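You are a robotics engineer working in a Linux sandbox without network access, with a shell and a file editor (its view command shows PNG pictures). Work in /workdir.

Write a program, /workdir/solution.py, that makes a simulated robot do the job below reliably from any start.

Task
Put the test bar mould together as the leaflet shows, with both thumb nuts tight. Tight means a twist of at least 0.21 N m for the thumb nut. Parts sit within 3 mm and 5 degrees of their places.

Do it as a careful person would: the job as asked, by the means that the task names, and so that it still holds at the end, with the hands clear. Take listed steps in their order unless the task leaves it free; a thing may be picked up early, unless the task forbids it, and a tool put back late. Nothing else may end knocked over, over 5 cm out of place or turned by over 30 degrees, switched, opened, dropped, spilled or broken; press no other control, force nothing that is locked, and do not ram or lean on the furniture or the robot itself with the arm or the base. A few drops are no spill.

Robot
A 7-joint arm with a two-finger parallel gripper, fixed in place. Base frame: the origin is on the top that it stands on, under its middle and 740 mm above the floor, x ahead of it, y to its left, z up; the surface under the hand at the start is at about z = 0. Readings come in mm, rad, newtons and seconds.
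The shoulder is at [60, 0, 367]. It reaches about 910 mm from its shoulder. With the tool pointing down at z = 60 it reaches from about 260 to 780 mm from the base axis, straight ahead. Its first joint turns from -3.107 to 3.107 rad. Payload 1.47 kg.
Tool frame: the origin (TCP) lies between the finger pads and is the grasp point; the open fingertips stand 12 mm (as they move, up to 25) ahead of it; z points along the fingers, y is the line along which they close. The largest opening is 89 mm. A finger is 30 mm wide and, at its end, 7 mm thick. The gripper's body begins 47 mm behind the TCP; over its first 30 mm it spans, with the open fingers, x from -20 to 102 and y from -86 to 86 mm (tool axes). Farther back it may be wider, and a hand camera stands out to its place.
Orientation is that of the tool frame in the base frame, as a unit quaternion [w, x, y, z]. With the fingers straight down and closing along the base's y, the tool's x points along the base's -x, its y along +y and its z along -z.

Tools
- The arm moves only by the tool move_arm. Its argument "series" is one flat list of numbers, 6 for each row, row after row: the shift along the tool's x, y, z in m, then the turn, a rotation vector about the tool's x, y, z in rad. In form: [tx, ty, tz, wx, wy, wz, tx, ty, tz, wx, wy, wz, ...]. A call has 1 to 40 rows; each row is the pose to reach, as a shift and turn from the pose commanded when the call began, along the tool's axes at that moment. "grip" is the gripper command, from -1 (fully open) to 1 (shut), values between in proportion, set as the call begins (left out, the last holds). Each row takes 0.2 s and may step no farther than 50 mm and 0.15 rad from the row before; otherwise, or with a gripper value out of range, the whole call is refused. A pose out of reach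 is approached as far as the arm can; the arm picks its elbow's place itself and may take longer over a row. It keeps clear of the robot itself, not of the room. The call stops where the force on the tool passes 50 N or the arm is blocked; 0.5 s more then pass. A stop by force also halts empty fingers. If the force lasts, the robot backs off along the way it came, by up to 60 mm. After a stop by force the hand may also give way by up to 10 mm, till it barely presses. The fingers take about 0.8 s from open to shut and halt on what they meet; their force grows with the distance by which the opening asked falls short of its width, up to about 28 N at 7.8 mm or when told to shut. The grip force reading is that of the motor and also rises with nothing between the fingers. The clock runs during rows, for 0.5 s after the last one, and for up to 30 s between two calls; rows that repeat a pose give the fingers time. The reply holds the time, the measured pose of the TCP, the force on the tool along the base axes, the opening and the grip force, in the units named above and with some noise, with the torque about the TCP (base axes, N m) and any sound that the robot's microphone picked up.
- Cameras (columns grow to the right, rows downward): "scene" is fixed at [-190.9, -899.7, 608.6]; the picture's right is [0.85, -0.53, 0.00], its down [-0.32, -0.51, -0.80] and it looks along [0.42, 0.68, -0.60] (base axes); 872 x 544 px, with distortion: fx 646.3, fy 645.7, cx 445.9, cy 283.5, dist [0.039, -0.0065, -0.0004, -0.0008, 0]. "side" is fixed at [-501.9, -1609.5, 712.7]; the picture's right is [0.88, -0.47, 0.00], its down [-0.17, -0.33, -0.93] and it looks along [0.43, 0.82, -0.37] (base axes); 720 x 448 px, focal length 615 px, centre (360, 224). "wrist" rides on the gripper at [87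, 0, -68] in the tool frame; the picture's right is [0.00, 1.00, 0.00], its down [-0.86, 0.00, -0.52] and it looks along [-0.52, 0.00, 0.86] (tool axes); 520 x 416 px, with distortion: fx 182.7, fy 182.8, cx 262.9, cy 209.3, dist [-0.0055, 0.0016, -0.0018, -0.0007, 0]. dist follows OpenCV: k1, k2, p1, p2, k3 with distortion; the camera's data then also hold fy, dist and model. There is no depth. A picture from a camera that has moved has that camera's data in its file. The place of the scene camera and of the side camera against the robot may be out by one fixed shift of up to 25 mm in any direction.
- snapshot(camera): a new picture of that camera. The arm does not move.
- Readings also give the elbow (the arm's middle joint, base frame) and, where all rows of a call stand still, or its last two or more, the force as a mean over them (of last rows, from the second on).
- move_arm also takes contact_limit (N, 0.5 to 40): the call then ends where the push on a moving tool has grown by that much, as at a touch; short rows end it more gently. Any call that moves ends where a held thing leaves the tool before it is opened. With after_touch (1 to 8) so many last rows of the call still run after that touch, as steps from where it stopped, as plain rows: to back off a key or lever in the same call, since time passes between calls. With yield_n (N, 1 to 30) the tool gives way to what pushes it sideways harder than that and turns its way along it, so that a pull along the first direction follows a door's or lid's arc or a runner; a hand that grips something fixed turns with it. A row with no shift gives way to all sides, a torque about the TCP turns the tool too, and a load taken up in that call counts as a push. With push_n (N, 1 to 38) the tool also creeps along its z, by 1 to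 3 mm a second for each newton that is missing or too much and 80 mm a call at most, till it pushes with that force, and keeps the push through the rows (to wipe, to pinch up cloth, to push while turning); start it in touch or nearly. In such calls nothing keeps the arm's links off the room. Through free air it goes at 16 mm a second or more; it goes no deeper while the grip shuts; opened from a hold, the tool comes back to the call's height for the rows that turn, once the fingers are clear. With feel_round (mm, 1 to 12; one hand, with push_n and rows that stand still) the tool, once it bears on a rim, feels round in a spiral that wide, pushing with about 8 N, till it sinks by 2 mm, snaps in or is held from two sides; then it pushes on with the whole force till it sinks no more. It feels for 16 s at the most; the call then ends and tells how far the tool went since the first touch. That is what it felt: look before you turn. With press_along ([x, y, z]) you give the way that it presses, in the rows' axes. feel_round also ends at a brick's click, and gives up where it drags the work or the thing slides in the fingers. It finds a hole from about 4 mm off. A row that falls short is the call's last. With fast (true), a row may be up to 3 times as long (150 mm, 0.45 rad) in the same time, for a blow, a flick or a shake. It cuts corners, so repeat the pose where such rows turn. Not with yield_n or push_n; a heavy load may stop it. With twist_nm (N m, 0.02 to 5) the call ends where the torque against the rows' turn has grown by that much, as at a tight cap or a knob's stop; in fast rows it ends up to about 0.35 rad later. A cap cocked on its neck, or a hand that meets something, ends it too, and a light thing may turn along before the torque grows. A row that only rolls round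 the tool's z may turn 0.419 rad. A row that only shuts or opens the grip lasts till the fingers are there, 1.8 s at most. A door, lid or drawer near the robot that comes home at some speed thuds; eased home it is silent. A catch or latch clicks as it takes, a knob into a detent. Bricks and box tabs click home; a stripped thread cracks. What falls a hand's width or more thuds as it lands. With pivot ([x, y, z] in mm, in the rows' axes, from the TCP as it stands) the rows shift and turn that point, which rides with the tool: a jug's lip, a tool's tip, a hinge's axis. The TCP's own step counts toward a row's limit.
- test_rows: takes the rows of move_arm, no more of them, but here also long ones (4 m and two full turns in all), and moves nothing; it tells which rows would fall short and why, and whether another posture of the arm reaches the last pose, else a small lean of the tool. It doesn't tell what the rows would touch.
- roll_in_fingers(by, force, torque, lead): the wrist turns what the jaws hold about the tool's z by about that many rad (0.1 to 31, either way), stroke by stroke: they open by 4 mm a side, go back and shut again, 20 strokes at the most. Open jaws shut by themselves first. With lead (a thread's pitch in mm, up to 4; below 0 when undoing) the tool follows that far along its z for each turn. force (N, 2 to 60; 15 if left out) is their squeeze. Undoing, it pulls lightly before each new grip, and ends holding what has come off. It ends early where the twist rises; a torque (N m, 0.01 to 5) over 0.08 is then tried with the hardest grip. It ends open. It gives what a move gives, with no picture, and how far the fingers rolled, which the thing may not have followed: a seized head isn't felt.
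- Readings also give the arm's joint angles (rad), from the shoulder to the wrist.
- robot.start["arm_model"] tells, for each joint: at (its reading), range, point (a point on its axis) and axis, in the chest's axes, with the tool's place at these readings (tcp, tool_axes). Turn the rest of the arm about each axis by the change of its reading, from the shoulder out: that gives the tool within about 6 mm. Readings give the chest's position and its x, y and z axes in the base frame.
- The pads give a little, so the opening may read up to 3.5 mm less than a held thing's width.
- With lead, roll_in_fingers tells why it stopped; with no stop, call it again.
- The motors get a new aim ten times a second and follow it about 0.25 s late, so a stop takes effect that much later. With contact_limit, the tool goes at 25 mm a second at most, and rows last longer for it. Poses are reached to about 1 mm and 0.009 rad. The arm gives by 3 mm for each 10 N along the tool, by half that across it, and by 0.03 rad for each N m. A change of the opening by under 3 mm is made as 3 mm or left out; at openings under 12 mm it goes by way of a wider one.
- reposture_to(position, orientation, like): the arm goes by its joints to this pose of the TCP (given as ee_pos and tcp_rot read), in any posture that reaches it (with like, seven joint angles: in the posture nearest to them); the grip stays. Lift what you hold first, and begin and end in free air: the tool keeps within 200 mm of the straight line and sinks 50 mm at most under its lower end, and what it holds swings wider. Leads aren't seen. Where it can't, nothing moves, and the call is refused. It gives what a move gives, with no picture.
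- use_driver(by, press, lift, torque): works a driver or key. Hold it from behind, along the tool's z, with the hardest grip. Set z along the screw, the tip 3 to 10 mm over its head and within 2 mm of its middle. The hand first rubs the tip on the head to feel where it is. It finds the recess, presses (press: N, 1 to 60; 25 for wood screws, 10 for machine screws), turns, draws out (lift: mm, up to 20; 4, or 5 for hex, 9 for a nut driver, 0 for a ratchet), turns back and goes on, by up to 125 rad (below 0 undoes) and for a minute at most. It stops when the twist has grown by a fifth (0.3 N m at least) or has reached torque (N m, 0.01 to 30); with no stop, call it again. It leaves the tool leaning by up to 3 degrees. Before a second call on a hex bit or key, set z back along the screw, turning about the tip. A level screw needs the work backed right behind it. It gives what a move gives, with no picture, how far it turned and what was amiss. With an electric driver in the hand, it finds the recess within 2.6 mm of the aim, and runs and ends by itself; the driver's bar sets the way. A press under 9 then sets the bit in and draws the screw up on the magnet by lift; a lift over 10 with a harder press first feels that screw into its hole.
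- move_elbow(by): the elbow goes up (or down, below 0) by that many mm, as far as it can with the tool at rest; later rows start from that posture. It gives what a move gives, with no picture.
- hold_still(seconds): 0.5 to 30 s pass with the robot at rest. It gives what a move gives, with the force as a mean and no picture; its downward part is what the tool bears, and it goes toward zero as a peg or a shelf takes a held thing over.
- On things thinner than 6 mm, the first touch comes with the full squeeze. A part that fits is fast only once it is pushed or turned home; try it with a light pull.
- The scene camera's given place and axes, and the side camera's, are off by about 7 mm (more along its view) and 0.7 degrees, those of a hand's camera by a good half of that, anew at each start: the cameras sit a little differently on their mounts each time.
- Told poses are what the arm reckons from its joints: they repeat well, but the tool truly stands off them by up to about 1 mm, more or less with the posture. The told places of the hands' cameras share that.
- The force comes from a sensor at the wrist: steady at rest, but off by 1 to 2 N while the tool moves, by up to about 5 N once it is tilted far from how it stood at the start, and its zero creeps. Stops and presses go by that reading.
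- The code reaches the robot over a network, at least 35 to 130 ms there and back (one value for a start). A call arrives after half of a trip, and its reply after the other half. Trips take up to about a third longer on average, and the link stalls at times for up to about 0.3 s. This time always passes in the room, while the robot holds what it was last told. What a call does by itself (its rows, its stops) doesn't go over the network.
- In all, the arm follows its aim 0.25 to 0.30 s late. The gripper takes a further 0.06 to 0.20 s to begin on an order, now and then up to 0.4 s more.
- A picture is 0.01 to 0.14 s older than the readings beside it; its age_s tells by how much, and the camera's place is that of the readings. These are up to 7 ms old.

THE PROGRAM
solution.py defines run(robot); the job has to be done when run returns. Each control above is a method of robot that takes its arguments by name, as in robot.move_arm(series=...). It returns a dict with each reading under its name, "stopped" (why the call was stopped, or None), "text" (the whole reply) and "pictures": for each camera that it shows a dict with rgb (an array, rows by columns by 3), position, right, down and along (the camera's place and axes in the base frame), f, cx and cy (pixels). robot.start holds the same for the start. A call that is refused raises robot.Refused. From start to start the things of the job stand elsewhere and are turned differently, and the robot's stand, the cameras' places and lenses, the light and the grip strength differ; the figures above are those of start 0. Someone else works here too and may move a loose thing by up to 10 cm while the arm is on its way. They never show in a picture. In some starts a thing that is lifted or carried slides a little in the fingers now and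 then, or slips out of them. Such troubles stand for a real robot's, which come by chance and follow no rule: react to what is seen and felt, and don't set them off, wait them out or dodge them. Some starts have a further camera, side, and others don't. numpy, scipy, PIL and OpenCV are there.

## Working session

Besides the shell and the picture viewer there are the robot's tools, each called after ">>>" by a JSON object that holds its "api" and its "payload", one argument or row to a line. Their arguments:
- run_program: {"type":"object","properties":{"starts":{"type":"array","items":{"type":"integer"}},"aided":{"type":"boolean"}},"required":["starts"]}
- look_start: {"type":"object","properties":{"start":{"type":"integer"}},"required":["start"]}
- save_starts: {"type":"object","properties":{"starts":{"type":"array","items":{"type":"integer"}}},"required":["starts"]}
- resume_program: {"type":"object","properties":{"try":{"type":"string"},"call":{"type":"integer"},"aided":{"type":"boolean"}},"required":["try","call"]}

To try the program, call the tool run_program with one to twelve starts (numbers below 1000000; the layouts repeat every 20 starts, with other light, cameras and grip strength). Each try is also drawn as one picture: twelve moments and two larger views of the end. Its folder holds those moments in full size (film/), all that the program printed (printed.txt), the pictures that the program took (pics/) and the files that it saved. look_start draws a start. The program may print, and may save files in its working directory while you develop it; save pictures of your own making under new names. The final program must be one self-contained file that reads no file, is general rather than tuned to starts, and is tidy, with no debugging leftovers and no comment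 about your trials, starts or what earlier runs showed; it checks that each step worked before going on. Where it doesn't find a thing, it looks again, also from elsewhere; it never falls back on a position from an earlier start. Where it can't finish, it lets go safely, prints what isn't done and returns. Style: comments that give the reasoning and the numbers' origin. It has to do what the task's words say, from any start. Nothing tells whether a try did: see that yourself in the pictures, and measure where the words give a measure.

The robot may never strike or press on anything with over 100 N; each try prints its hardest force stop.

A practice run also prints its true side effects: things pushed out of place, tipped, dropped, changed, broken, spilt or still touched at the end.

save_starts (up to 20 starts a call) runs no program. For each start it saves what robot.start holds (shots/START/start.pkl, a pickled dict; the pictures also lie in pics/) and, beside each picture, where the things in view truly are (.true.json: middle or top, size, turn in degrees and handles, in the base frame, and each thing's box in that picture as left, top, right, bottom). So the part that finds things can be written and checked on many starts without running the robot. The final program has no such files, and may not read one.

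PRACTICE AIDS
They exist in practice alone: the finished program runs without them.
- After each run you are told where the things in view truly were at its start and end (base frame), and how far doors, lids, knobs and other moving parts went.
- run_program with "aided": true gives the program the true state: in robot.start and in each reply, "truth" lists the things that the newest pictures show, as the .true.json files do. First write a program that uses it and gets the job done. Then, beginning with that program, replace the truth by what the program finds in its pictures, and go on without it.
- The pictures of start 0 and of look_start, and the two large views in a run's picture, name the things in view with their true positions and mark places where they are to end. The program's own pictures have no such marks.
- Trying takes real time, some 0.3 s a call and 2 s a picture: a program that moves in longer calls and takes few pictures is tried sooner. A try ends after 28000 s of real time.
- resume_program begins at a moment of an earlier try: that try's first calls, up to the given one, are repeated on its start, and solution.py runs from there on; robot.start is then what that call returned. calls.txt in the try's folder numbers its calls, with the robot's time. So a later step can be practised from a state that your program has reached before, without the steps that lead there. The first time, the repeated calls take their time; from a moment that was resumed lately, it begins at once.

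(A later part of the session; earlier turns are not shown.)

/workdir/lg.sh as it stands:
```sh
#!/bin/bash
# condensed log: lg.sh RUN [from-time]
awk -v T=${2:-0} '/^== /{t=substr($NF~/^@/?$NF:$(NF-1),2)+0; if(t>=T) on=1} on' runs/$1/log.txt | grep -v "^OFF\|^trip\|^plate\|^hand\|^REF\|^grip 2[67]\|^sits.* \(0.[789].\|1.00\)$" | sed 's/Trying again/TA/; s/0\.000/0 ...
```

```bash
cd /workdir && cat src/e_scene.py
```

```text
# ----------------------------------------------------------------- the scene

TABLE = boxes((-1500, 1500, -1500, 1500, -50, 0))
# The stand's foot under the slab.
FOOT = boxes((-110, 80, -80, 160, 0, 68))
# Well over the leaflet, which at 265 mm is the tallest thing on the table.
SURVEY_HEIGHT = 350.0
COUNTS = {shape: len(places) for shape, places in seats()}
# How far a part's pose may be off in its own axes before a fit, for fit().
ON_TABLE = (3, 3, 0, 0, 0, 0.03)
# From close by, the arm's errors also seem to lift and tilt things a little.
AS_SEEN = (3, 3, 1.5, 0.004, 0.004, 0.02)


class Scene:
    """What is known to be where, and the looking that tells it. `placed` lists the
    (shape, seat) of the parts in the mould, `lost` parts as they were last seen."""

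    def __init__(self, robot, arm):
        self.robot, self.arm = robot, arm
        self.told_mount, self.mount = None, np.eye(4)
        self.plate = self.leaflet = self.holder = None
        self.loose, self.placed, self.lost = [], [], []
        self.mould_in_doubt = False
        self.random = np.random.default_rng(0)

    def solids(self, *without):
        parts = [self.plate, self.leaflet, self.holder, *self.loose]
        return solids_of(part for part in parts if part and part not in without)

    def obstacles(self):
        # Until the leaflet is found, it may stand anywhere.
        return joined(TABLE if self.leaflet else shifted(TABLE, z=275), self.solids(), solids_of(self.lost))

    def headroom(self):
        """The height at which fingertips and loads travel: 20 mm over the studs and the parts."""
        return max(STUD_TOP, highest(solids_of(self.loose + self.lost))) + 20

    def snapshot(self):
        return View(self.robot.snapshot(camera="wrist")["pictures"]["wrist"])

    def mounted(self, view):
        view.eye = view.told @ self.mount
        view.mask_hand(view.told @ inverse(self.told_mount), self.arm.opening)
        return view

    def look(self, past_load=True):
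        view = self.mounted(self.snapshot())
        if past_load and len(self.arm.load):
            view.mask(view.tool @ self.arm.load)
        # Pictures and readings place the tool up to 1 mm apart.
        view.to_arm = self.arm.tool @ inverse(view.tool)
        return view

    def look_at(self, target, away, earlier, slant):
        """A picture of a point from about `away` mm, if possible with the camera on
        another side than in the earlier views. A slant view tells heights better."""
        options = []
        for yaw, pitch, far in itertools.product(np.arange(12) * PI / 6, (0.3, 0, -0.3, -0.6), (1, 1.4)):
            tool = pointing_down(0, 0, 0, yaw, pitch)
            # The fingers hide the picture's lower part, so aim above its middle.
            tool[:3, 3] = target - carry(tool @ self.told_mount, [0, -0.3 * far * away, far * away])
            if clearance(tool @ self.arm.carried(), joined(self.obstacles(), stand_boxes(tool))) < 25:
                continue
            blind = hidden(carry(tool, self.told_mount[:3, 3]), target + ring(0, 0, 0, 0.3 * away)[:, :3],
                           joined(stand_boxes(tool), self.solids()), 70).mean()
            alike = [math.cos(yaw - heading(view.tool)) for view in earlier]
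            cost = self.arm.strain(tool) + 6 * blind + 0.7 * sum(alike) + 2 * pitch ** 2 + 5 * far
            if slant:
                # Some chance in the choice makes a second search differ from the first.
                cost += 2.2 * pitch + 3 * max([0, *alike]) + self.random.uniform(0, 0.5)
            options.append((cost, tool))
        for _, tool in sorted(options, key=lambda option: option[0])[:6]:
            try:
                self.arm.travel(self.obstacles(), tool)
                return self.look()
            except Setback:
                continue
        raise Setback("no place to look at %s from" % np.round(target))

    def look_from_sides(self, target, away, count=3, slant=True):
        """Some pictures of a point, as far as they can be had."""
        views = []
        for _ in range(count):
            with contextlib.suppress(Setback):
                views.append(self.look_at(target, away, views, slant))
        return views

    def look_round(self, x, y):
        """Three pictures from high above a place, a third of a turn apart. They
        also give a first calibration of the camera."""
        views, mounts, yaw = [], [], heading(self.arm.aim)
        for turn in (0, 2 * PI / 3, -2 * PI / 3):
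            self.arm.travel(self.obstacles(), pointing_down(x, y, SURVEY_HEIGHT, yaw + turn))
            views.append(self.snapshot())
            mounts.append(untwist(inverse(self.arm.tool) @ views[-1].told))
        self.told_mount = twist(np.mean(mounts, 0))
        self.mount = mount_by_fingers([self.mounted(view) for view in views])
        return [self.mounted(view) for view in views]

    def spot(self, shape, views, centre, radius, wanted=1, cell=2.0, rest=0.0):
        """Up to `wanted` new parts of a shape that the views show, best first."""
        others, found = joined(SLAB, self.solids(self.holder)), []
        for at in seek(shape, views, centre, radius, others, cell, rest, 12 + 4 * wanted):
            for turn in (0, PI) if shape is BAR else (0,):
                part = Part(shape, at @ pose(yaw=turn))
                if not self.plausible(part, views, others):
                    continue
                # Plate and leaflet come first, when the camera's tilt is not yet well known.
                fit([part], views, (2 * cell, 2 * cell, 0, 0, 0, 0.1), others, mount=None if self.leaflet else self.mount)
                share, count = match(part, views, others)
                # Few visible samples can match by chance.
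                found.append((share * count / (count + len(shape.sketch) / 2), part))
        if shape in (PLATE, LEAFLET): print(shape.name, [('%.2f' % m, show(p.at)) for m, p in sorted(found, key=lambda pair: -pair[0])[:2]])  #dev
        chosen = []
        for merit, part in sorted(found, key=lambda pair: -pair[0]):
            if merit > 0.5 and clearance(part.solids, solids_of(chosen)) > 0:
                chosen.append(part)
        if shape is DIVIDER:
            # Any straight edge in the room resembles one divider, but not a row of them.
            rows = [[b for b in chosen if (np.abs(carry(inverse(a.at), b.at[:3, 3])[:2]) < (15, 140)).all()]
                    for a in self.lying(DIVIDER) or chosen]
            chosen = max(rows, key=len, default=[])
        return chosen[:wanted]

    def plausible(self, part, views, others):
        """Not inside something else, and right in colour; a leaflet faces the plate."""
        if clearance(part.solids, joined(FOOT, others)) < -3:
            return False
        if part.shape is LEAFLET:
            return carry(inverse(part.at), self.plate.at[:3, 3])[1] < 0
        return right_colour(part, views, others)

    def find_plate(self):
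        """Look round from above the hand's start, then from in front of the arm."""
        start = self.arm.aim[:2, 3]
        self.arm.move(pointing_down(*start, SURVEY_HEIGHT, heading(self.arm.aim)), opening=FULL_OPENING)
        for place in (start, (380, 0), (300, -250), (300, 250)):
            views = self.look_round(*place)
            for self.plate in self.spot(PLATE, views, place, 520, cell=3):
                self.calibrate(views)
                return views
        raise Setback("the base plate was not found")

    def find_leaflet(self, views):
        for target in ([0, 0, 0], [0, 200, 0], [0, -200, 0]):
            views += self.look_from_sides(carry(self.plate.at, target), 400, 2, slant=False)
            self.calibrate(views)
            for self.leaflet in self.spot(LEAFLET, views, self.plate.at[:2, 3], 360, cell=4):
                return
        raise Setback("the leaflet, which the hand has to keep clear of, was not found")

    def orient_plate(self, views):
        """The outline leaves a half turn open; the short pins, which stand out
        from the smooth top, settle it."""
        pins = np.array([[(x, y, PLATE_TOP + z) for z in (3, 8, 13)] for x, y in SHORT_PINS])
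        turns = [self.plate.at, self.plate.at @ pose(yaw=PI)]
        contrasts = [cv2.GaussianBlur(view.tensor[..., ::2].sum(2), (0, 0), 1) for view in views]
        evidence = [sum(np.log(0.01 + np.sqrt(view.sample(busy, view.pixels(carry(at, pins)))).mean(1)).sum()
                        for view, busy in zip(views, contrasts)) for at in turns]
        print('pins', np.round(evidence, 1))  #dev
        self.plate.at = turns[int(np.argmax(evidence))]

    def lying(self, shape):
        return [part for part in self.loose if part.shape.kind is shape]

    def missing(self, shape):
        return COUNTS[shape] - len(self.lying(shape)) - sum(kind is shape for kind, _ in self.placed)

    def place(self, shape, seat):
        self.placed.append((shape, seat))
        self.plate.shape = assembled(self.placed)

    def collect(self, views, centre, radius, shapes=COUNTS):
        """Add the missing parts that the views show."""
        for shape in shapes:
            if views and self.missing(shape):
                self.loose += self.spot(shape, views, centre, radius, self.missing(shape),
                                        rest=HOLDER_FLOOR if shape is DIVIDER else 0)
        if views and self.lying(DIVIDER) and self.missing(DIVIDER):
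            self.loose += self.spot(DIVIDER, views, self.lying(DIVIDER)[0].at[:2, 3], 140, self.missing(DIVIDER),
                                    rest=HOLDER_FLOOR)
        dividers = [part.at for part in self.lying(DIVIDER)]
        if len(dividers) == COUNTS[DIVIDER]:
            self.holder = Part(HOLDER, pose(*np.mean(dividers, 0)[:2, 3], 0, heading(dividers[0])))

    def calibrate(self, views):
        """Solve for the camera's seat on the hand, with all that is found so far."""
        for _ in range(2):
            self.mount = fit([self.plate] + self.loose, views, ON_TABLE,
                             joined(SLAB, self.solids(self.plate, self.holder, *self.loose)), mount=self.mount)

    def survey(self):
        """Find the plate and the leaflet from high up, then the parts from lower down."""
        views = self.find_plate()
        self.find_leaflet(views)
        self.take_stock(views, [view for x, away in ((-320, 280), (0, 210), (320, 280))
                                for view in self.look_from_sides(carry(self.plate.at, [x, 0, 0]), away, 2, slant=False)])
        self.outline_table()

    def outline_table(self):
        """The table reaches at least as far as the things on it."""
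        corners = [carry(box, [(x, y, -1) for x, y in oblong(1, 1)]) for box in self.solids()]
        self.arm.table = cv2.convexHull(np.vstack([SHOULDER, *corners])[:, :2].astype(np.float32))

    def take_stock(self, far, near):
        """The large and the colourful parts come first: they improve the calibration
        that the others need."""
        self.calibrate(far + near)
        self.orient_plate(far[-2:] + near)
        for shapes in ((STRAP, BAR, BLOCK), COUNTS):
            self.collect(near, self.plate.at[:2, 3], 620, shapes)
            self.calibrate(far + near)
        print('mount', six(self.mount), 'plate', show(self.plate.at), [self.missing(shape) for shape in COUNTS])  #dev

    def confirm(self, view, target, spread=ON_TABLE):
        """Fit a loose part and its neighbours in a new view. Those that should show
        but don't are taken off the list, to be searched for."""
        near = [part for part in self.loose if distance(part.at, target.at) < 200]
        for part in near:
            others, before = joined(SLAB, self.solids(part, self.holder)), part.at
            fit([part], [view], spread, others)
            share, count = match(part, [view], others)
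            if part is target: print('confirm %.2f %d' % (share, count), six(inverse(before) @ part.at), len(near))  #dev
            if part is not target:
                part.at = before
            if share < 0.55 and part is target or share < 0.3 and count > len(part.shape.sketch) / 2:
                print('lost', part.shape.name, show(before), '%.2f %d' % (share, count))  #dev
                part.at = before
                self.lose(part)
        if any(part not in self.loose for part in near):
            raise Setback("a part is no longer where it was")

    def lose(self, part):
        self.loose.remove(part)
        self.lost.append(part)

    def evidence(self, part, views, others):
        """Fit a guess at a fallen part. Gives by how many edge samples it beats the
        55 in a hundred that a wrong guess can match, or 0."""
        (length, width, height), leans = part.shape.size, part.at[2, 2] < 0.9999
        fit([part], views, (4, 4, 4, leans * 6 / max(width, height), leans * 5 / max(length, height), 5 / length), others)
        if part.shape is LYING_NUT:
            # It is round, so its y can be taken to be level.
            axis = pose(z=part.shape.size[2] / 2)
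            part.at = part.at @ axis @ tilted(0, -math.atan2(*part.at[2, 1:3])) @ inverse(axis)
        # It has to rest on something, and can't be inside anything. Its core alone
        # is checked for that, as it may have pins in its holes or its ends in slots.
        solid = joined(TABLE, FOOT, others)
        if (clearance(part.solids, solid) > 3 or lowest(part.solids) < -3
                or clearance(part.solids @ np.diag([0.55, 0.5, 0.5, 1]), solid) < -2.5
                or not right_colour(part, views, others)):
            return 0
        share, count = match(part, views, others)
        # Two more free angles always match a little better.
        return max(0, count * (share - 0.55 - 0.04 * leans))

    def recognise(self, kind, views, centre, radius, expected=None):
        """The parts of a kind that some views may show round a place, in any stance,
        best first. Round an `expected` one, they may also lean and lie higher up."""
        others = joined(SLAB, self.solids())
        # The edges of known things are left out, with 2 mm round them.
        field = EdgeField([view.only(kind.colour) for view in views], centre, radius, kind.radius + 25,
                          np.arange(0, 100 if expected else 40, 3.0), grown(others, 3.5), 3)
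        parts = [Part(shape, at @ pose(yaw=turn)) for shape in STANCES[kind]
                 for at in seek_fallen(shape, field, bool(expected)) for turn in ((0, PI) if shape is BAR else (0,))]
        rated = [(self.evidence(part, views, others), part) for part in parts]
        if expected:
            # It is believed over a near tie, such as between a lying block's two ends.
            part = Part(expected.shape, expected.at)
            rated.append((1.25 * self.evidence(part, views, others), part))
        rated = sorted((pair for pair in rated if pair[0] > 8), key=lambda pair: -pair[0])
        print('recognise', kind.name, np.round(centre), len(views), [('%.0f' % m, p.shape.name[:12], six(p.at)) for m, p in rated[:1] + [r for r in rated if r[1].shape is not rated[0][1].shape][:1]])  #dev
        for _, part in rated:
            if lowest(part.solids) < 3:
                part.at = at_height(part.at, part.shape.solids, 0)
        return [part for _, part in rated]

    def find_lost(self):
        """Look for each lost part round the place where it was last seen; a person
        moves things by up to 100 mm, and they fall less far."""
        for last in list(self.lost):
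            kind, centre = last.shape.kind, last.at[:3, 3]
            if self.missing(kind):
                views = self.look_from_sides(np.r_[centre[:2], 20], 200)
                self.loose += self.recognise(kind, views, centre[:2], 115, last)[:1]
            self.lost = [part for part in self.lost if self.missing(part.shape.kind)]

    def search(self, shape):
        """Find the missing parts of a shape, if need be all over the table. What seems
        to be one from afar is then looked at closely."""
        self.find_lost()
        for x in (0, -350, 350):
            if self.missing(shape):
                centre = carry(self.plate.at, [x, 0, 0])
                views = self.look_from_sides(centre, 300)
                for guess in self.recognise(shape, views, centre[:2], 300)[:self.missing(shape)]:
                    close = self.look_from_sides(guess.at[:3, 3], 200)
                    self.loose += self.recognise(shape, close, guess.at[:2, 3], 60, guess)[:1]

    def mould_in(self, views):
        """The mould's pose as some views have it. It stands loose, so it may have slid."""
        mould, others = Part(self.plate.shape, self.plate.at), joined(SLAB, self.solids(self.plate))
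        slides = [pose(x, y, 0, yaw) for x, y, yaw in itertools.product((0, -5, 5), (0, -5, 5), (0, -0.05, 0.05))]
        share = refit(mould, views, AS_SEEN, others, self.plate.at @ slides, 0.7)
        print('plate', six(inverse(self.plate.at) @ mould.at), '%.2f %d' % match(mould, views[-1:], others))  #dev
        if share < 0.55:
            self.mould_in_doubt = True
            raise Setback("the mould is not where it was")
        if distance(self.plate.at, mould.at) > 3 or angle_between(self.plate.at, mould.at) > 0.02:
            self.plate.at = pose(*mould.at[:2, 3], 0, heading(mould.at))
        return mould.at

    def find_mould_again(self):
        views, old = self.look_from_sides(self.plate.at[:3, 3], 280), self.plate.at
        mould, others = Part(self.plate.shape, old), joined(SLAB, self.solids(self.plate))
        found = seek(PLATE, views, old[:2, 3], 130, others) if views else []
        # The outline leaves a half turn open; the nearer heading is the likelier.
        starts = [min(at, at @ pose(yaw=PI), key=lambda at: angle_between(at, old)) for at in found]
        if refit(mould, views, ON_TABLE, others, [old] + starts, 0.8) < 0.55:
            raise Setback("the mould was not found again")
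        print('mould again', show(old), show(mould.at))  #dev
        self.plate.at, self.mould_in_doubt = mould.at, False

    def sits(self, part, seat, views):
        """Whether some views show a part at a pose in the plate's frame. It is also
        looked for higher up and aslant, where it may have stuck."""
        expected = self.mould_in(views) @ seat
        starts = [expected @ twist([0, 0, lift, 0, tilt, 0]) for lift in range(0, 33, 4)
                  for tilt in (0, 0.08, -0.08, 0.16, -0.16) if abs(tilt) * part.shape.length / 2 < lift + 2]
        share = refit(part, views, (1, 1, 1, 0.005, 0.01, 0.02), joined(SLAB, self.solids(part)), starts, 0.75)
        print('sits', part.shape.name, six(inverse(expected) @ part.at), '%.2f' % share)  #dev
        # The task allows 3 mm and 0.087 rad.
        return share > 0.5 and distance(part.at, expected) < 2.5 and angle_between(part.at, expected) < 0.06

    def vacant(self, shape, places):
        """The seats still to fill. Those near the robot are the hardest, so they come
        first and get the choice of parts."""
        return sorted((seat for seat in places if not any(kind is shape and distance(at, seat) < 1 for kind, at in self.placed)),
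                      key=lambda seat: (self.plate.at @ seat)[0, 3])

    def inspect(self, shape):
        """Look at the parts of one step from three sides. Any that doesn't sit counts as loose again."""
        views = self.look_from_sides(carry(self.plate.at, [0, 0, PLATE_TOP]), 200)
        self.mould_in(views)
        for seat in [seat for kind, seat in self.placed if kind is shape]:
            self.placed = [entry for entry in self.placed if entry[1] is not seat]
            self.plate.shape = assembled(self.placed)
            part = Part(shape, self.plate.at @ seat)
            if self.sits(part, seat, views):
                self.place(shape, seat)
            else:
                print('! unseated', shape.name)  #dev
                self.loose.append(part)
```

```bash
cd /workdir && cat src/f_plan.py
```

```text
# ------------------------------------------------------------------ planning

# (cost, pitch) of the hand on a part: upright is best.
PITCHES = [(8 * pitch ** 2, pitch) for pitch in (0, 0.15, -0.15, 0.3, -0.3, 0.5, -0.5, 0.7, -0.7, 0.9, -0.9)]
# For a quarter turn, the hand leans one way to take the part and the other way to put
# it down. It can lean farther, and sees more, with the camera on its upper side.
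LEANS = [(0, 1.0), (0.3, 0.85), (0.5, 1.12), (0.8, 0.7), (0.8, -0.57), (1.2, -0.72), (1.3, -0.45)]
# Points on a finger's pad, from the middle of its tip.
PAD = np.array([(x, 0, -z) for x in range(-15, 16) for z in range(25)], float)

# The part, its pose as the hold sees it, the tool's pose in its frame, and
# the pose in the plate's frame to bring it to.
Plan = collections.namedtuple("Plan", "part start hold goal")


@functools.lru_cache(maxsize=None)
def holds(shape, turning):
    """The ways to hold a shape, as (cost, tool pose in its frame): deep and in the middle is best."""
    found, half_length = [], shape.size[0] / 2
    behind_pads = np.array([box for box in hand_boxes(shape.width) if box[2, 3] < -20])
    for (rank, depth), offset, (cost, pitch) in itertools.product(enumerate(shape.depths), shape.offsets,
                                                                  LEANS if turning else PITCHES):
        # A pitched fingertip leads with a corner; what counts is where the pad bears.
        tips = pointing_down(0, 0, shape.height - depth + 15 * abs(math.sin(pitch)), PI * (turning and pitch < 0), pitch)
        points = carry(tips, PAD)
        shift = shape.solids[0, 0, 3] + offset - points[points[:, 2] < shape.height, 0].mean()
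        if turning:
            # The pads must not stand out beyond the end that goes down.
            shift = min(shift, half_length - 1.5 - points[:, 0].max())
        hold = shifted(tips, x=shift) @ pose(z=-tip_ahead(shape.width))
        cost += 0.6 * rank + (offset / (0.2 * shape.length)) ** 2
        if turning:
            # The pads' area on the part's middle half, which is all that a round one offers.
            bite = (np.abs(carry(inverse(shape.solids[0]), points + [shift, 0, 0])) < (0.5, 1, 1)).all(1).sum()
            if bite < 12 or clearance(hold @ behind_pads, shape.solids) < 2:
                continue
            found.append((cost + 30 / bite, hold))
        else:
            # A part that is not the same after a half turn can be held from either end.
            found += [(cost, pose(yaw=turn) @ hold) for turn in ((0, PI) if shape.period > PI else (0,))]
    return found


def backed_off(tool):
    """The pose 25 mm higher from which open fingers get round a part: not straight
    above if the part leans, since they have to move along its sides."""
    up = np.array([0, 0, 1]) - tool[2, 1] * tool[:3, 1]
    return shifted(tool, *(25 * up / np.linalg.norm(up)))


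class Planner:
    """Chooses how to take a part so that it can also be put where it belongs."""

    def __init__(self, arm, scene):
        self.arm, self.scene = arm, scene
        self.shunned = []  # tool poses at which something went wrong

    def effort(self, tool, hand, others, *onward):
        """The cost of coming down to a tool pose and going on from there; infinite
        if the hand would touch something or the arm can't do it."""
        if lowest(tool @ hand) < 0.5 or lowest(tool @ joined(BODY, CAMERA)) < 6:
            return math.inf
        entry = backed_off(tool)
        top = at_height(entry, hand, max(self.scene.headroom() + 25, lowest(entry @ hand)))
        way = [tool, blend(tool, entry, 0.5), entry, blend(entry, top, 0.3), top] + steps_through([tool, *onward], 40, 0.3)
        gap = min(min(clearance(t @ hand, others, 6), clearance(t @ hand, stand_boxes(t), 6) - 0.5) for t in way)
        if gap < 1:
            return math.inf
        failed = sum(distance(tool, other) < 20 and angle_between(tool, other) < 0.2 for other in self.shunned)
        return ((6 - gap) / 3) ** 2 + self.arm.strain(top, tool, *onward) + 4 * failed

    def best_places(self, shape, places, frame, hold, others):
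        """Of some places (cost, pose in a frame) for a shape, those that are easiest to reach with a hold."""
        hand, rated = hand_boxes(shape.opening, shape.width), []
        options = [(cost + self.arm.strain(frame @ at @ hold), cost, at) for cost, at in places
                   if clearance(frame @ at @ hold @ hand, others, 2) >= 1]
        # The strain at the place itself is quick to reckon, and the effort is never less.
        for least, cost, at in sorted(options, key=lambda option: option[0]):
            if least < min([effort + 1 for effort, _ in rated], default=math.inf):
                rated.append((cost + self.effort(frame @ at @ hold, hand, others), at))
        return sorted((pair for pair in rated if pair[0] < math.inf), key=lambda pair: pair[0])[:2]

    def choose(self, parts, goals, turning=False):
        """The cheapest plan that takes one of some like parts to one of the goals
        (cost, pose in the plate's frame), or None: a best-first search."""
        shape, scene = parts[0].shape, self.scene
        order, refused = itertools.count(), set()

        def allowed(tool):
            if tool.tobytes() in refused or not self.arm.allows(tool):
                refused.add(tool.tobytes())
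            return tool.tobytes() not in refused

        def with_goal(plan):
            return [(more, plan._replace(goal=goal)) for more, goal in
                    self.best_places(shape, goals, scene.plate.at, plan.hold, scene.solids(*parts))]

        def with_part(plan):
            return [(more, plan._replace(part=part, start=start)) for part in parts for more, start in
                    self.best_places(shape, shape.alike([(0, part.at)]), np.eye(4), plan.hold, scene.solids(part))]

        # A plan is filled in step by step: the hold, then the end that offers less choice.
        queue = sorted((cost, next(order), Plan(None, None, hold, None)) for cost, hold in holds(shape, turning))
        while queue:
            cost, _, plan = heapq.heappop(queue)
            steps = []
            if plan.goal is None and (plan.part or len(goals) <= 12):
                steps = with_goal(plan)
            elif plan.part is None:
                steps = with_part(plan)
            elif allowed(scene.plate.at @ plan.goal @ plan.hold) and allowed(plan.start @ plan.hold):
                print('plan %.1f' % cost, shape.name, show(plan.start), six(inverse(pointing_down(0, 0, 0, 0)) @ plan.hold), show(plan.goal), len(refused))  #dev
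                return plan
            for more, step in steps:
                heapq.heappush(queue, (cost + more, next(order), step))
        return None

    def spare_places(self, part, turning=False):
        """Free places on the table to set a part down at, turned or as it is, as goals.
        Best are those with room for a leaning hand, at an easy reach and near."""
        scene, spots, costs = self.scene, [], []
        others = joined(FOOT, SLAB, scene.solids(part))
        for spot in itertools.product(range(0, 700, 25), range(-600, 600, 25)):
            reach = math.hypot(*(spot - SHOULDER[:2]))
            if 250 < reach < 620 and cv2.pointPolygonTest(self.arm.table, spot, True) > 10:
                room = clearance(pose(*spot) @ boxes((-1, 1, -1, 1, 0, 100)), others, 130)
                spots.append(spot)
                costs.append(abs(reach - 420) / 100 + ((130 - room) / 50) ** 2 + math.hypot(*(spot - part.at[:2, 3])) / 400)
        shape, turn = (part.shape.onto, inverse(part.shape.turn)) if turning else (part.shape, np.eye(4))
        places = [(cost + self.next_turn(shape, at, others), inverse(scene.plate.at) @ at @ turn)
                  for spot, cost in zip(*thinned(np.array(spots), np.array(costs), 70, 5))
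                  for at in (pose(*spot, 0, yaw) for yaw in np.arange(8) * PI / 4) if clearance(at @ shape.solids, others) > 20]
        return [place for place in places if place[0] < math.inf]

    def next_turn(self, shape, at, others):
        """What it would cost to take a part from a pose for the next turn that it needs."""
        if not isinstance(shape, Tipped):
            return 0
        hand, hold = hand_boxes(shape.opening), min(holds(shape, True), key=lambda pair: pair[0])[1]
        return min(self.effort(at @ pose(yaw=yaw) @ hold, hand, others) for yaw in ((0,) if shape.period > PI else (0, PI)))

    def shifts(self, part):
        """Ways to slide a part, as (cost, shift): to where it has room round it and is within reach."""
        # What it rests on is no obstacle.
        body, found = shifted(part.solids, z=3), []
        others = joined(FOOT, self.scene.solids(part))
        others = others[[clearance(body, box[None]) > -1 for box in others]]
        least = min(2, clearance(body, others)) - 0.5
        for length, way in itertools.product((15, 35, 60, 110, 170), np.arange(16) * PI / 8):
            shift = length * np.array([math.cos(way), math.sin(way)])
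            end, rooms = part.at[:2, 3] + shift, [clearance(shifted(body, *step), others) for step in np.linspace(shift, 0 * shift, 8)]
            reach = math.hypot(*(end - SHOULDER[:2]))
            if min(rooms) > least and cv2.pointPolygonTest(self.arm.table, end.tolist(), True) > -15:
                found.append((length / 100 + ((30 - rooms[0]) / 8) ** 2 + max(0, reach - 630, 230 - reach) / 10
                              + max(0, 25 - clearance(shifted(body, *shift, 50), SLAB)) / 4, shift))
        return sorted(found, key=lambda pair: pair[0])[:4]

    def drag(self, part):
        """For a part that the fingers can't take where it lies: the pose, in its frame, of
        the shut fingers on its top, and the shift to draw it by. They may lean, with a
        corner on it, to reach farther."""
        hand, others, options = hand_boxes(0), self.scene.solids(part), []
        out = part.at[:2, 3] - SHOULDER[:2]
        for (cost, shift), share, pitch, turn in itertools.product(
                self.shifts(part), (0, 0.35, -0.35, 0.6, -0.6), (0, 0.4, 0.7, 0.9, 1.05), np.arange(4) * PI / 2):
            tool = (pointing_down(*carry(part.solids[0], [share, 0, 1]), math.atan2(out[1], out[0]) + turn, pitch)
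                    @ pose(15 * (pitch > 0), 0, -tip_ahead(0)))
            options.append((cost + 3 * share ** 2 + pitch + self.effort(tool, hand, others, shifted(tool, *shift)), tool, shift))
        for cost, tool, shift in sorted(options, key=lambda option: option[0]):
            if cost < math.inf and self.arm.allows(tool):
                return inverse(part.at) @ tool, shift
        raise Setback("the fingers can't get at the %s" % part.shape.name)

    def stroke(self, seat):
        """The tool poses between which to roll a nut: upright, with the fingertips 3 mm
        over its seat, and as far apart as the arm has room for."""
        hand, others, options = hand_boxes(NUT.opening), self.scene.solids(), []
        for yaw, length in itertools.product(np.arange(12) * PI / 6, (2.8, 2.0, 1.2)):
            start = self.scene.plate.at @ seat @ pointing_down(0, 0, 3 + tip_ahead(NUT.width), yaw)
            end = start @ pose(yaw=length)
            options.append((self.effort(start, hand, others, end) - length, start, end))
        for cost, start, end in sorted(options, key=lambda option: option[0]):
            # Near its column, the robot wants more room for the camera at some headings.
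            if cost < math.inf and all(map(self.arm.allows, [start, *steps_through([start, end], 1, 0.35)])):
                print('stroke %.1f' % cost, show(start), show(end))  #dev
                return start, end
        raise Setback("the hand has no room to turn the nut")
```

```bash
cd /workdir && cat src/g_job.py
```

```text
# ------------------------------------------------------------------- the job

# How far a held part may seem off in its own axes: the camera's place is good to
# about 1 mm, and the part can slide and swing between the pads.
IN_HAND = (1, 1.5, 1, 0.002, 0.015, 0.003)
# Larger slides (down) and swings (about the line between the pads) to search from.
SLIDES = list(itertools.product((0, 3, 6, 9), (0, -0.1, 0.1, -0.2, 0.2)))
# The height at which each kind first meets the mould on its way down.
ENTRY = {BAR: STUD_TOP, STRAP: STUD_TOP, NUT: STUD_TOP - 1.5, DIVIDER: PLATE_TOP + BAR_HEIGHT,
         BLOCK: PLATE_TOP + BAR_HEIGHT}
# Chamfers catch an error of about a millimetre. If a part does not go in, it is
# tried again and turned a little; on a second visit, moved that much to each side.
NUDGES = ([pose(), pose(), pose(yaw=0.015), pose(yaw=-0.015)],
          [pose(), pose(1.3), pose(-1.3), pose(0, 1.3), pose(0, -1.3)])
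# Forces in N: the least that the sensor tells in a move, a sure touch, and a push
# that beats the friction on a pin.
LIGHT_TOUCH, TOUCH, PUSH = 3.5, 5.0, 13.0
# Twists in N m. The task asks for 0.21; a third more covers the sensor's error.
TIGHT, TWIST_STOP = 0.28, 0.32
RUN_DOWN = 2 * PI * THREAD_LENGTH / THREAD_PITCH


class Job:
    def __init__(self, robot):
        self.arm = Arm(robot)
        self.robot = robot  #dev
        self.scene = Scene(robot, self.arm)
        self.planner = Planner(self.arm, self.scene)
        # The held part and its plan, and the tool's pose in its frame: as it was
        # grasped, and as last seen.
        self.held = self.plan = self.grasp = self.hold = None
        self.attempts, self.rolled = 0, 0.0

    def note_hold(self, part, hold=None):
        self.held, self.hold = part, hold
        self.arm.load, self.arm.width = (inverse(hold) @ part.shape.solids, part.shape.width) if part else (boxes(), 0)

    def over(self, tool, height=None):
        """A tool pose, raised till all that the hand carries is at a height."""
        short = (height or self.scene.headroom()) - lowest(tool @ self.arm.carried())
        return shifted(tool, z=max(0, short))

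    def travel(self, *line):
        """Go to the carrying height over the first of some tool poses, ready to go through them."""
        try:
            self.arm.travel(self.scene.obstacles(), self.over(backed_off(line[0])), *line)
        except Setback:
            if not self.arm.has_lost_load():
                self.planner.shunned.append(line[0])
            raise

    def rise(self):
        """Up to the carrying height, by way of a side step if the slab is above."""
        low = backed_off(self.arm.aim)
        top = self.over(low)
        for reach, way in itertools.product((0, 25, 50, 90), np.arange(8) * PI / 4):
            x, y = reach * math.cos(way), reach * math.sin(way)
            corners = [low, shifted(low, x, y), shifted(top, x, y)]
            if all(clearance(tool @ self.arm.load, SLAB) > 4 for tool in steps_through(corners, 15, 1)):
                self.arm.move(*(corners if reach else [low, top]), step=15)
                return

    def lower(self, target, force):
        """Down to a little under a tool pose, till the push has grown by a force;
        gives how far short of the pose that was."""
        self.arm.move(shifted(target, z=-1.5), step=2, contact_limit=force)
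        return self.arm.tool[2, 3] - target[2, 3]

    # ---- taking and putting down

    def approach(self, part, hold):
        """Go over a loose part, look at it, and come down to a tool pose in its frame."""
        planned = part.at @ hold
        self.travel(planned)
        view = self.scene.look()
        self.scene.confirm(view, part)
        if distance(planned, part.at @ hold) > 5:
            raise Setback("the %s lies differently than planned for" % part.shape.name)
        target = view.to_arm @ part.at @ hold
        entry = backed_off(target)
        self.arm.move(self.over(entry), self.over(entry, max(50, highest(part.solids) + 10)), step=15)
        # A fingertip may come to rest on what the part lies on.
        if not self.arm.move(entry, target, step=5, contact_limit=6) and self.arm.tool[2, 3] > target[2, 3] + 2.5:
            print(self.arm.stopped)  #dev
            self.planner.shunned.append(planned)
            self.scene.lose(part)
            raise Setback("the fingers did not get to the %s" % part.shape.name)

    def take(self, plan):
        """Pick a part up. It is looked at from above and again between the open
        fingers, since someone may move it while the hand is on its way."""
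        arm, scene, (part, start, hold, _) = self.arm, self.scene, plan
        shape, part.at = part.shape, start
        self.approach(part, hold)
        view, start = scene.look(), part.at
        scene.confirm(view, part, AS_SEEN)
        held_at = inverse(part.at) @ view.tool
        part.at = shifted(start, *(part.at - start)[:2, 3])
        if np.abs(held_at[:2, 3] - hold[:2, 3]).max() > 3.5:
            raise Setback("the %s has shifted" % shape.name)
        arm.grip(0)
        print('grip %.1f' % arm.opening, arm.force, six(inverse(hold) @ held_at))  #dev
        if abs(arm.opening - shape.width) > PAD_GIVE:
            arm.grip(shape.opening)
            scene.lose(part)
            raise Setback("the fingers missed the %s" % shape.name)
        # Closing centres the part and squares it to the pads.
        self.plan, self.attempts = plan, 0
        self.grasp = shifted(hold, *(held_at - hold)[:3, 3] * [1, 0, 1])
        self.note_hold(part, self.grasp)
        scene.loose.remove(part)
        self.rise()

    def look_in_hand(self):
        """A picture that tells the held part's place between the fingers."""
        part, view = self.held, self.scene.look(past_load=False)
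        starts = [shifted(view.tool @ tilted(swing) @ inverse(self.grasp), z=-slide)
                  for slide, swing in SLIDES]
        refit(part, [view], IN_HAND, boxes(), starts, 0.88)
        print('hand', six(self.grasp @ inverse(view.tool) @ part.at), '%.2f %d' % match(part, [view], boxes()), end=' ')  #dev
        self.note_hold(part, inverse(part.at) @ view.tool)
        if distance(self.grasp, self.hold) > 2.5:
            self.grasp = self.hold
        view.mask(part.solids)
        return view

    def release(self, at):
        """Let go of the held part, which is now at a pose, and give it."""
        part = self.held
        self.arm.grip(part.shape.opening)
        self.note_hold(None)
        part.at = at
        self.scene.loose.append(part)
        self.rise()
        return part

    def set_down(self, places):
        """Put the held part at the easiest of some places in the plate's frame."""
        scene, part = self.scene, self.held
        for _, place in self.planner.best_places(part.shape, places, scene.plate.at, self.hold, scene.solids()):
            at = scene.plate.at @ place
            self.travel(at @ self.hold)
            self.arm.move(shifted(at @ self.hold, z=25), step=15)
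            # It may have slid down in the fingers by some mm.
            if self.lower(shifted(at @ self.hold, z=-2), LIGHT_TOUCH) < 14:
                self.release(at)
                if at[2, 2] < 0.5:
                    # It has been turned over, and a new look has to tell how it stands now.
                    part.shape, part.at = part.shape.onto, at @ part.shape.turn
                    scene.lose(part)
                return
            self.rise()
        raise Setback("no place was found to put the %s down" % part.shape.name)

    def put_aside(self):
        part = self.held
        turnings = (False, True) if isinstance(part.shape, Tipped) else (False,)
        self.set_down([place for turning in turnings for place in self.planner.spare_places(part, turning)])

    def drag(self, part):
        """Draw a flat part to a better place, with a fingertip on its top."""
        arm = self.arm
        arm.grip(0)
        hold, shift = self.planner.drag(part)
        print('drag', show(part.at), six(hold), shift.round())  #dev
        self.approach(part, shifted(hold, z=4))
        self.lower(shifted(arm.aim, z=-7), TOUCH)
        # The arm gives about 2 mm under the 9 N or so that hold the part.
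        pressing = shifted(arm.aim, z=-2.5)
        arm.move(pressing, shifted(pressing, *shift), step=8)
        print('drawn', show(arm.tool), arm.force, arm.stopped)  #dev
        self.rise()
        part.at = shifted(part.at, *shift)
        self.scene.lose(part)

    def fetch(self, shape, goals):
        """Take a part so that it can go to one of the goals. One that has fallen over
        is first turned upright, and one that lies badly moved to a better place."""
        scene, planner = self.scene, self.planner
        for _ in range(8):
            scene.search(shape)
            # One that has fallen comes first: it may be in the way of the others.
            fallen = [part for part in scene.lying(shape) if part.shape is not shape or part.at[2, 3] > PLATE_TOP - 3]
            parts = fallen[:1] or scene.lying(shape)
            if not parts:
                raise Setback("no %s was found" % shape.name)
            self.arm.grip(parts[0].shape.opening)
            upright = parts[0].shape is shape
            plan = planner.choose(parts, goals if upright else planner.spare_places(parts[0], True), not upright)
            if plan and upright:
                self.take(plan)
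                return
            plan = plan or planner.choose(parts, planner.spare_places(parts[0]))
            if plan:
                self.take(plan)
                self.set_down([(0, plan.goal)])
            else:
                self.drag(min(parts, key=lambda part: np.linalg.norm(part.at[:3, 3] - SHOULDER)))
        raise Setback("no way was found to take the %s" % shape.name)

    # ---- putting in

    def measure(self, views):
        """Add a picture to those of this visit to the mould, and give the mould's
        pose as the arm would reach it."""
        views.append(self.look_in_hand())
        return views[-1].to_arm @ self.scene.mould_in([views[0], views[-1]][:len(views)])

    def insert(self, goal):
        """Lower the held part to a pose in the plate's frame, at or over its seat. The
        first look is from over the plate's middle, where edges show on both sides,
        and a little farther from the robot, where the arm has more room."""
        arm, shape, views = self.arm, self.held.shape, []
        aside = self.scene.plate.at @ shifted(goal, x=-goal[0, 3]) @ self.hold
        outward = aside[:2, 3] - SHOULDER[:2]
        arm.travel(self.scene.obstacles(), self.over(shifted(aside, *(25 * outward / np.linalg.norm(outward)))))
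        plate, depth = self.measure(views), ENTRY[shape] - goal[2, 3]
        self.travel(plate @ goal @ self.hold)
        for index, nudge in enumerate(NUDGES[self.attempts > 1]):
            arm.move(plate @ pose(z=depth + 5) @ goal @ self.hold, step=10)
            plate = self.measure(views)
            lower = self.hook_in if shape is DIVIDER else self.slip_on
            short = lower(plate @ goal @ nudge, depth)
            print('in short %.1f' % short, arm.force, six(inverse(plate @ goal) @ arm.tool @ inverse(self.hold)), bool(arm.stopped))  #dev
            # After a stop, the hand eases off by up to 2.5 mm. A part that keeps ending
            # a little higher may hang lower than it seems; the look afterwards will tell.
            if short < min(4 + 3 * index, depth / 2.4):
                return
            arm.move(shifted(arm.aim, z=depth + 5 - short), step=10)
        raise Setback("the %s did not go in" % shape.name)

    def slip_on(self, at, depth):
        """Lower a part with holes onto its pins; gives how far short of `at` it ends."""
        arm, target = self.arm, at @ self.hold
        arm.move(shifted(target, z=depth + 4))
        short = self.lower(target, TOUCH)
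        print('down %.1f' % short, end=' ')  #dev
        # Feeling round is for a part on the rim: one on a pin would drag the plate.
        if short > depth - 2.5:
            arm.feel(3, PUSH - 3)
            target[:2, 3], short = arm.tool[:2, 3], arm.tool[2, 3] - target[2, 3]
            print('feel %.1f' % short, arm.stopped and arm.stopped[16:50], end=' ')  #dev
        return self.lower(target, PUSH) if 3.5 < short < depth - 2.5 else short

    def hook_in(self, at, depth):
        """Lower a divider into its slots. It has little play lengthwise and would swing
        in the fingers if one end caught. So one end goes in first, well clear of its
        slot's back, and slides up to that; then the other end comes down."""
        arm, hand, others = self.arm, hand_boxes(DIVIDER.width), self.scene.solids()

        def dipped(end, along, up, share=1.0):
            # Tilted by 0.11 rad, the ends are 14 mm apart in height; the low one goes 7 mm in.
            corner = pose(end * DIVIDER.length / 2, 0, 7)
            tilt = corner @ tilted(0.11 * end * share) @ inverse(corner)
            return at @ pose(end * along, 0, depth - 7 + up) @ tilt @ self.hold

        ends = sorted((1, -1), key=lambda end: self.planner.effort(dipped(end, 0, 0), hand, others))
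        end = next((end for end in ends if arm.can_move(dipped(end, -3, 11), dipped(end, -3, 0),
                                                        dipped(end, 2, 0), at @ self.hold)), None)
        if end is None:
            arm.shunned.append(arm.joints)
            raise Setback("the arm has no room to tilt the divider")
        arm.move(dipped(end, -3, 11), step=10)
        if not arm.move(dipped(end, -3, 0), step=1.5, contact_limit=3.5):
            caught = (arm.tool - dipped(end, -3, 0))[2, 3]
            if caught > 3:
                print('low end caught', end=' ')  #dev
                return depth - 7 + caught
        # The sensor's noise can end a move early; the back is about 1 mm beyond the middle position.
        for _ in range(2):
            arm.move(dipped(end, 3, 0), step=0.5, contact_limit=3)
            # It stays 0.3 mm into the touch, so that the arm's slack can't take it away.
            along = end * at[:3, 0] @ (arm.tool - dipped(end, 0, 0))[:3, 3] + 0.3
            if along > -1:
                break
        print('end', end, 'along %.1f' % along, bool(arm.stopped), end=' ')  #dev
        arm.move(*[dipped(end, along, 0, share) for share in np.linspace(5 / 6, 0, 6)], contact_limit=4)
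        print('level', bool(arm.stopped), end=' ')  #dev
        # With both ends in, it goes back to the middle of its play.
        return self.lower(at @ pose(end * (along - 1.3)) @ self.hold, TOUCH + 2)

    def fill(self, shape, seat):
        """Bring a part to its seat. A nut is let go where its thread begins, and a
        divider may be let go part way in if the slab leaves the hand no room."""
        scene = self.scene
        lifts = {NUT: [THREAD_LENGTH], DIVIDER: [0, 4, 8, 12, 15]}.get(shape, [0])
        goals = shape.alike([(z / 3, pose(z=z) @ seat) for z in lifts])
        if self.held and self.attempts != 1:
            # It was on its way to a spare place, or has twice failed to go in with this hold.
            self.planner.shunned.append(scene.plate.at @ self.plan.goal @ self.plan.hold)
            self.attempts = 0
            self.put_aside()
        if not self.held:
            self.fetch(shape, goals)
        self.attempts += 1
        self.insert(self.plan.goal)
        rest = goals[0][1]
        part = self.release(scene.plate.at @ rest)
        if not (scene.sits(part, rest, [scene.look()]) or scene.sits(part, rest, scene.look_from_sides(part.at[:3, 3], 170))):
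            raise Setback("the %s does not sit in its place" % shape.name)
        scene.loose.remove(part)
        scene.place(shape, seat)

    def roll_nut(self, start, end, quick):
        """One stroke between two tool poses; gives the twist on the nut at its end."""
        arm = self.arm
        # Rows may roll fast only if they do nothing else, and a stop leaves the tool a little off the axis.
        on_axis = start @ pose(yaw=heading(inverse(start) @ arm.aim))
        if not np.allclose(on_axis, arm.aim):
            arm.move(on_axis)
        arm.move(start, turn=0.41)
        zero = arm.torque[2]
        arm.grip(0)
        print('grip %.1f' % arm.opening, arm.force, '%.2f' % (arm.torque[2] - zero), end=' ')  #dev
        if abs(arm.opening - NUT.width) > PAD_GIVE:
            raise Setback("the fingers missed the nut")
        arm.move(end, turn=0.41 if quick else 0.08, twist_nm=TWIST_STOP / 2 if quick else TWIST_STOP)
        self.rolled += max(0.5, angle_between(start, arm.tool))
        print('roll %.1f' % self.rolled, show(arm.tool), arm.force, '%.2f' % (arm.torque[2] - zero), arm.stopped, end=' ')  #dev
        if arm.stopped:
            # A stop lets the arm's spring relax; this winds it up again.
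            arm.move(arm.aim @ pose(yaw=0.03))
        print('%.2f' % (arm.torque[2] - zero))  #dev
        return arm.torque[2] - zero

    def tighten(self, seat):
        """Screw a nut down, stroke by stroke, till the wrist measures the twist.
        The strokes are plain rows, which keep the tool on the stud's axis."""
        arm, scene = self.arm, self.scene
        arm.grip(NUT.opening)
        line = self.planner.stroke(seat)
        self.travel(*line)
        view = scene.look()
        stud = view.to_arm @ scene.mould_in([view]) @ seat
        start, end = (shifted(tool, *(stud - scene.plate.at @ seat)[:3, 3]) for tool in line)
        arm.move(self.over(start))
        if not arm.move(start, step=4, contact_limit=TOUCH):
            raise Setback("the fingers did not get round the nut")
        twisted = 0.0
        while twisted < TIGHT:
            if self.rolled > 2.2 * RUN_DOWN:
                raise Setback("the nut turns on and on")
            try:
                # A stop takes 0.3 s, so the pace is slow wherever the nut may be nearly down.
                twisted = self.roll_nut(start, end, self.rolled < RUN_DOWN - 6 and twisted < 0.1)
            finally:
                arm.grip(NUT.opening)
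        self.rise()
        nut = Part(NUT, scene.plate.at @ seat)
        if not (scene.sits(nut, seat, [scene.look()]) or scene.sits(nut, seat, scene.look_from_sides(nut.at[:3, 3], 170))):
            raise Setback("the nut is not down on its strap")

    # ---- the whole

    def recover(self):
        """Get the hand back into free air, and what is known up to date."""
        arm, part = self.arm, self.held
        if arm.has_lost_load():
            part.at = arm.tool @ inverse(self.hold)
            print('! dropped', part.shape.name, part.at[:3, 3].round())  #dev
            self.scene.lost.append(part)
            self.note_hold(None)
        if lowest(arm.aim @ arm.carried()) < self.scene.headroom() - 5:
            self.rise()
        if self.scene.mould_in_doubt:
            self.scene.find_mould_again()

    def persist(self, step, *arguments):
        """Do a step, and again after each setback."""
        self.arm.shunned, self.planner.shunned, self.rolled = [], [], 0.0
        for attempt in range(12):
            try:
                if attempt:
                    self.recover()
                return step(*arguments)
            except (Setback, self.arm.robot.Refused) as trouble:
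                print("Trying again:", trouble)
                dump(self, 'setback')  #dev
        raise Setback("it went wrong twelve times")

    def complete(self, shape, places):
        """Do one step of the leaflet, till a look from all sides finds it done."""
        for _ in range(4):
            for seat in self.scene.vacant(shape, places):
                dump(self, shape.name)  #dev
                self.persist(self.fill, shape, seat)
                if shape is NUT:
                    dump(self, 'tighten')  #dev
                    self.persist(self.tighten, seat)
            # A nut has been looked at once tight, and must not be pulled at.
            if shape is not NUT:
                dump(self, 'inspect')  #dev
                self.persist(self.scene.inspect, shape)
            if not self.scene.vacant(shape, places):
                return
        raise Setback("one would not stay in its place")

    def let_go(self):
        """Leave things safe: a held part on the table, the hand open and clear."""
        for step in (self.recover, lambda: self.held and self.put_aside(), self.recover):
            with contextlib.suppress(Setback, self.arm.robot.Refused):
                step()


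def run(robot):
    job, steps = Job(robot), seats()
    try:
        job.scene.survey()
        while steps:
            if any(kind is steps[min(1, len(steps) - 1)][0] for kind, _ in job.scene.placed) and len(steps) > 1 or not job.scene.vacant(*steps[0]) and TAG not in ('inspect', 'tighten'): steps.pop(0); continue  #dev
            if TAG == 'tighten': job.persist(job.tighten, job.scene.placed[-1][1])  #dev
            job.complete(*steps[0])
            steps.pop(0)
        print("Done.")
    except (Setback, robot.Refused) as trouble:
        job.let_go()
        print("Not done: the %s (%s)." % (", ".join(shape.name + "s" for shape, _ in steps), trouble))
    except SystemExit:  #dev
        pass  #dev
```

```bash
cd /workdir && ./lg.sh 032_start12 | head -70
```

```text
== end bar @48.0 
plan 2.3 end bar (306.1,-80.2,0.0|10.0) [1.75 0 -30.38|0 -0.150 0] (-77.0,0.0,18.0|-90.0) 0
confirm 1.00 151 [-0.46 -0.20 0.00|0 0 -0] 3
confirm 0.99 148 [0.14 -0.04 0.56|-0.001 0.001 -0.001] 3
grip 34.1 [-0.2  0.3  0.3] [0.39 0.10 0.67|-0.003 -0.002 -0.001]
down 32.7 in short 2.3 [-0.9  0.2 -2.2] [0.42 0.57 2.31|0.002 -0.003 -0] True
== end bar @108.6 1
plan 2.4 end bar (265.7,11.7,0.0|1.0) [9.75 0 -30.38|0 -0.150 0] (77.0,0.0,18.0|90.0) 0
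confirm 0.99 151 [-0.48 -0.68 0.00|-0 0 -0.001] 3
confirm 0.99 144 [-0.12 0.33 0.53|-0.002 0.001 0.001] 3
grip 34.1 [-0.4  0.5  0. ] [-0.05 0.53 0.39|-0.001 0.002 0.002]
down 0.5 in short 0.5 [ 0.   0.1 -2.2] [0.03 -0.01 0.53|0.003 0.002 0.001] True
== inspect @140.9 
== divider @152.8 
recognise divider [ 239. -251.] 3 []
recognise divider [239.  99.] 3 [('29', 'divider', '[232.09 -127.08 2.81|0 -0 -0.001]')]
recognise divider [ 232. -127.] 3 [('52', 'divider on i', '[242.93 -153.24 28.46|-0.008 1.248 2.882]'), ('23', 'divider', '[228.02 -125.61 8.60|0.033 1.320 -2.801]')]
recognise divider [ 240. -601.] 3 [('27', 'divider', '[32.25 -889.01 0.90|0 -0 3.107]')]
recognise divider [  32. -889.] 3 [('28', 'divider on i', '[72.19 -928.21 9.29|0.048 0.996 -2.886]')]
recognise divider [  20. -898.] 3 [('34', 'divider', '[80.39 -902.82 8.38|0.674 0.033 -0.090]')]
TA: the fingers can't get at the divider on its side
== setback @283.8 
recognise divider [ 239. -251.] 3 []
recognise divider [239.  99.] 3 []
recognise divider [ 240. -601.] 3 []
TA: the fingers can't get at the divider on its side
== setback @336.4 
recognise divider [ 239. -251.] 3 []
recognise divider [239.  99.] 3 []
recognise divider [ 240. -601.] 3 [('15', 'divider on i', '[321.16 -457.63 1.63|-0 -0 1.584]')]
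recognise divider [ 321. -458.] 3 []
TA: the fingers can't get at the divider on its side
== setback @397.2 
recognise divider [ 239. -251.] 3 []
recognise divider [239.  99.] 3 []
recognise divider [ 240. -601.] 3 [('15', 'divider on i', '[321.16 -470.84 2.31|-0 -0 1.584]')]
recognise divider [ 321. -471.] 3 []
recognise divider [ 322. -467.] 3 []
TA: the fingers can't get at the divider on its side
== setback @478.0 
recognise divider [ 239. -251.] 3 []
recognise divider [239.  99.] 3 [('28', 'divider', '[227.66 -126.96 2.63|0 0 -0.003]')]
recognise divider [ 228. -127.] 3 []
recognise divider [ 249. -127.] 3 []
recognise divider [ 240. -601.] 3 [('26', 'divider on i', '[422.09 -468.22 -2.42|0 0 1.582]')]
recognise divider [ 422. -468.] 3 []
recognise divider [ 255. -364.] 3 [('14', 'divider', '[310.90 -421.67 11.90|-0 -0 1.584]')]
TA: the fingers can't get at the divider on its side
== setback @610.6 
recognise divider [ 239. -251.] 3 [('13', 'divider', '[249.09 50.93 9.14|-0 0 2.659]')]
recognise divider [249.  51.] 3 []
recognise divider [239.  99.] 3 [('18', 'divider', '[242.64 -127.02 2.48|0 -0 3.139]')]
recognise divider [ 243. -127.] 3 []
recognise divider [ 240. -601.] 3 [('10', 'divider', '[239.81 -373.89 -1.70|-0 0 -0.003]'), ('9', 'divider on i', '[243.81 -363.18 18.97|-0 -0 3.124]')]
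recognise divider [ 240. -374.] 3 []
TA: the fingers can't get at the divider on its side
== setback @714.2 
recognise divider [ 239. -251.] 3 [('11', 'divider', '[249.51 50.44 9.27|-0 0 2.647]')]
recognise divider [250.  50.] 3 []
recognise divider [239.  99.] 3 [('9', 'divider', '[470.72 -198.20 -1.69|-0 0 1.445]')]
recognise divider [ 471. -198.] 3 []
recognise divider [ 240. -601.] 3 [('25', 'divider on i', '[356.86 -451.16 0.33|0 -0 1.589]'), ('13', 'divider', '[-40.74 -905.10 0.85|0 0 0.006]')]
recognise divider [ 357. -451.] 3 [('23', 'divider on i', '[409.40 -462.12 8.54|0.400 0.426 1.526]'), ('16', 'divider', '[313.94 -462.34 18.66|-0 0 1.586]')]
TA: the fingers can't get at the divider on its side
== setback @825.3 
TA: the fingers can't get at the divider on its side
== setback @830.6 
TA: the fingers can't get at the divider on its side
== setback @835.7 
TA: the fingers can't get at the divider on its side
```

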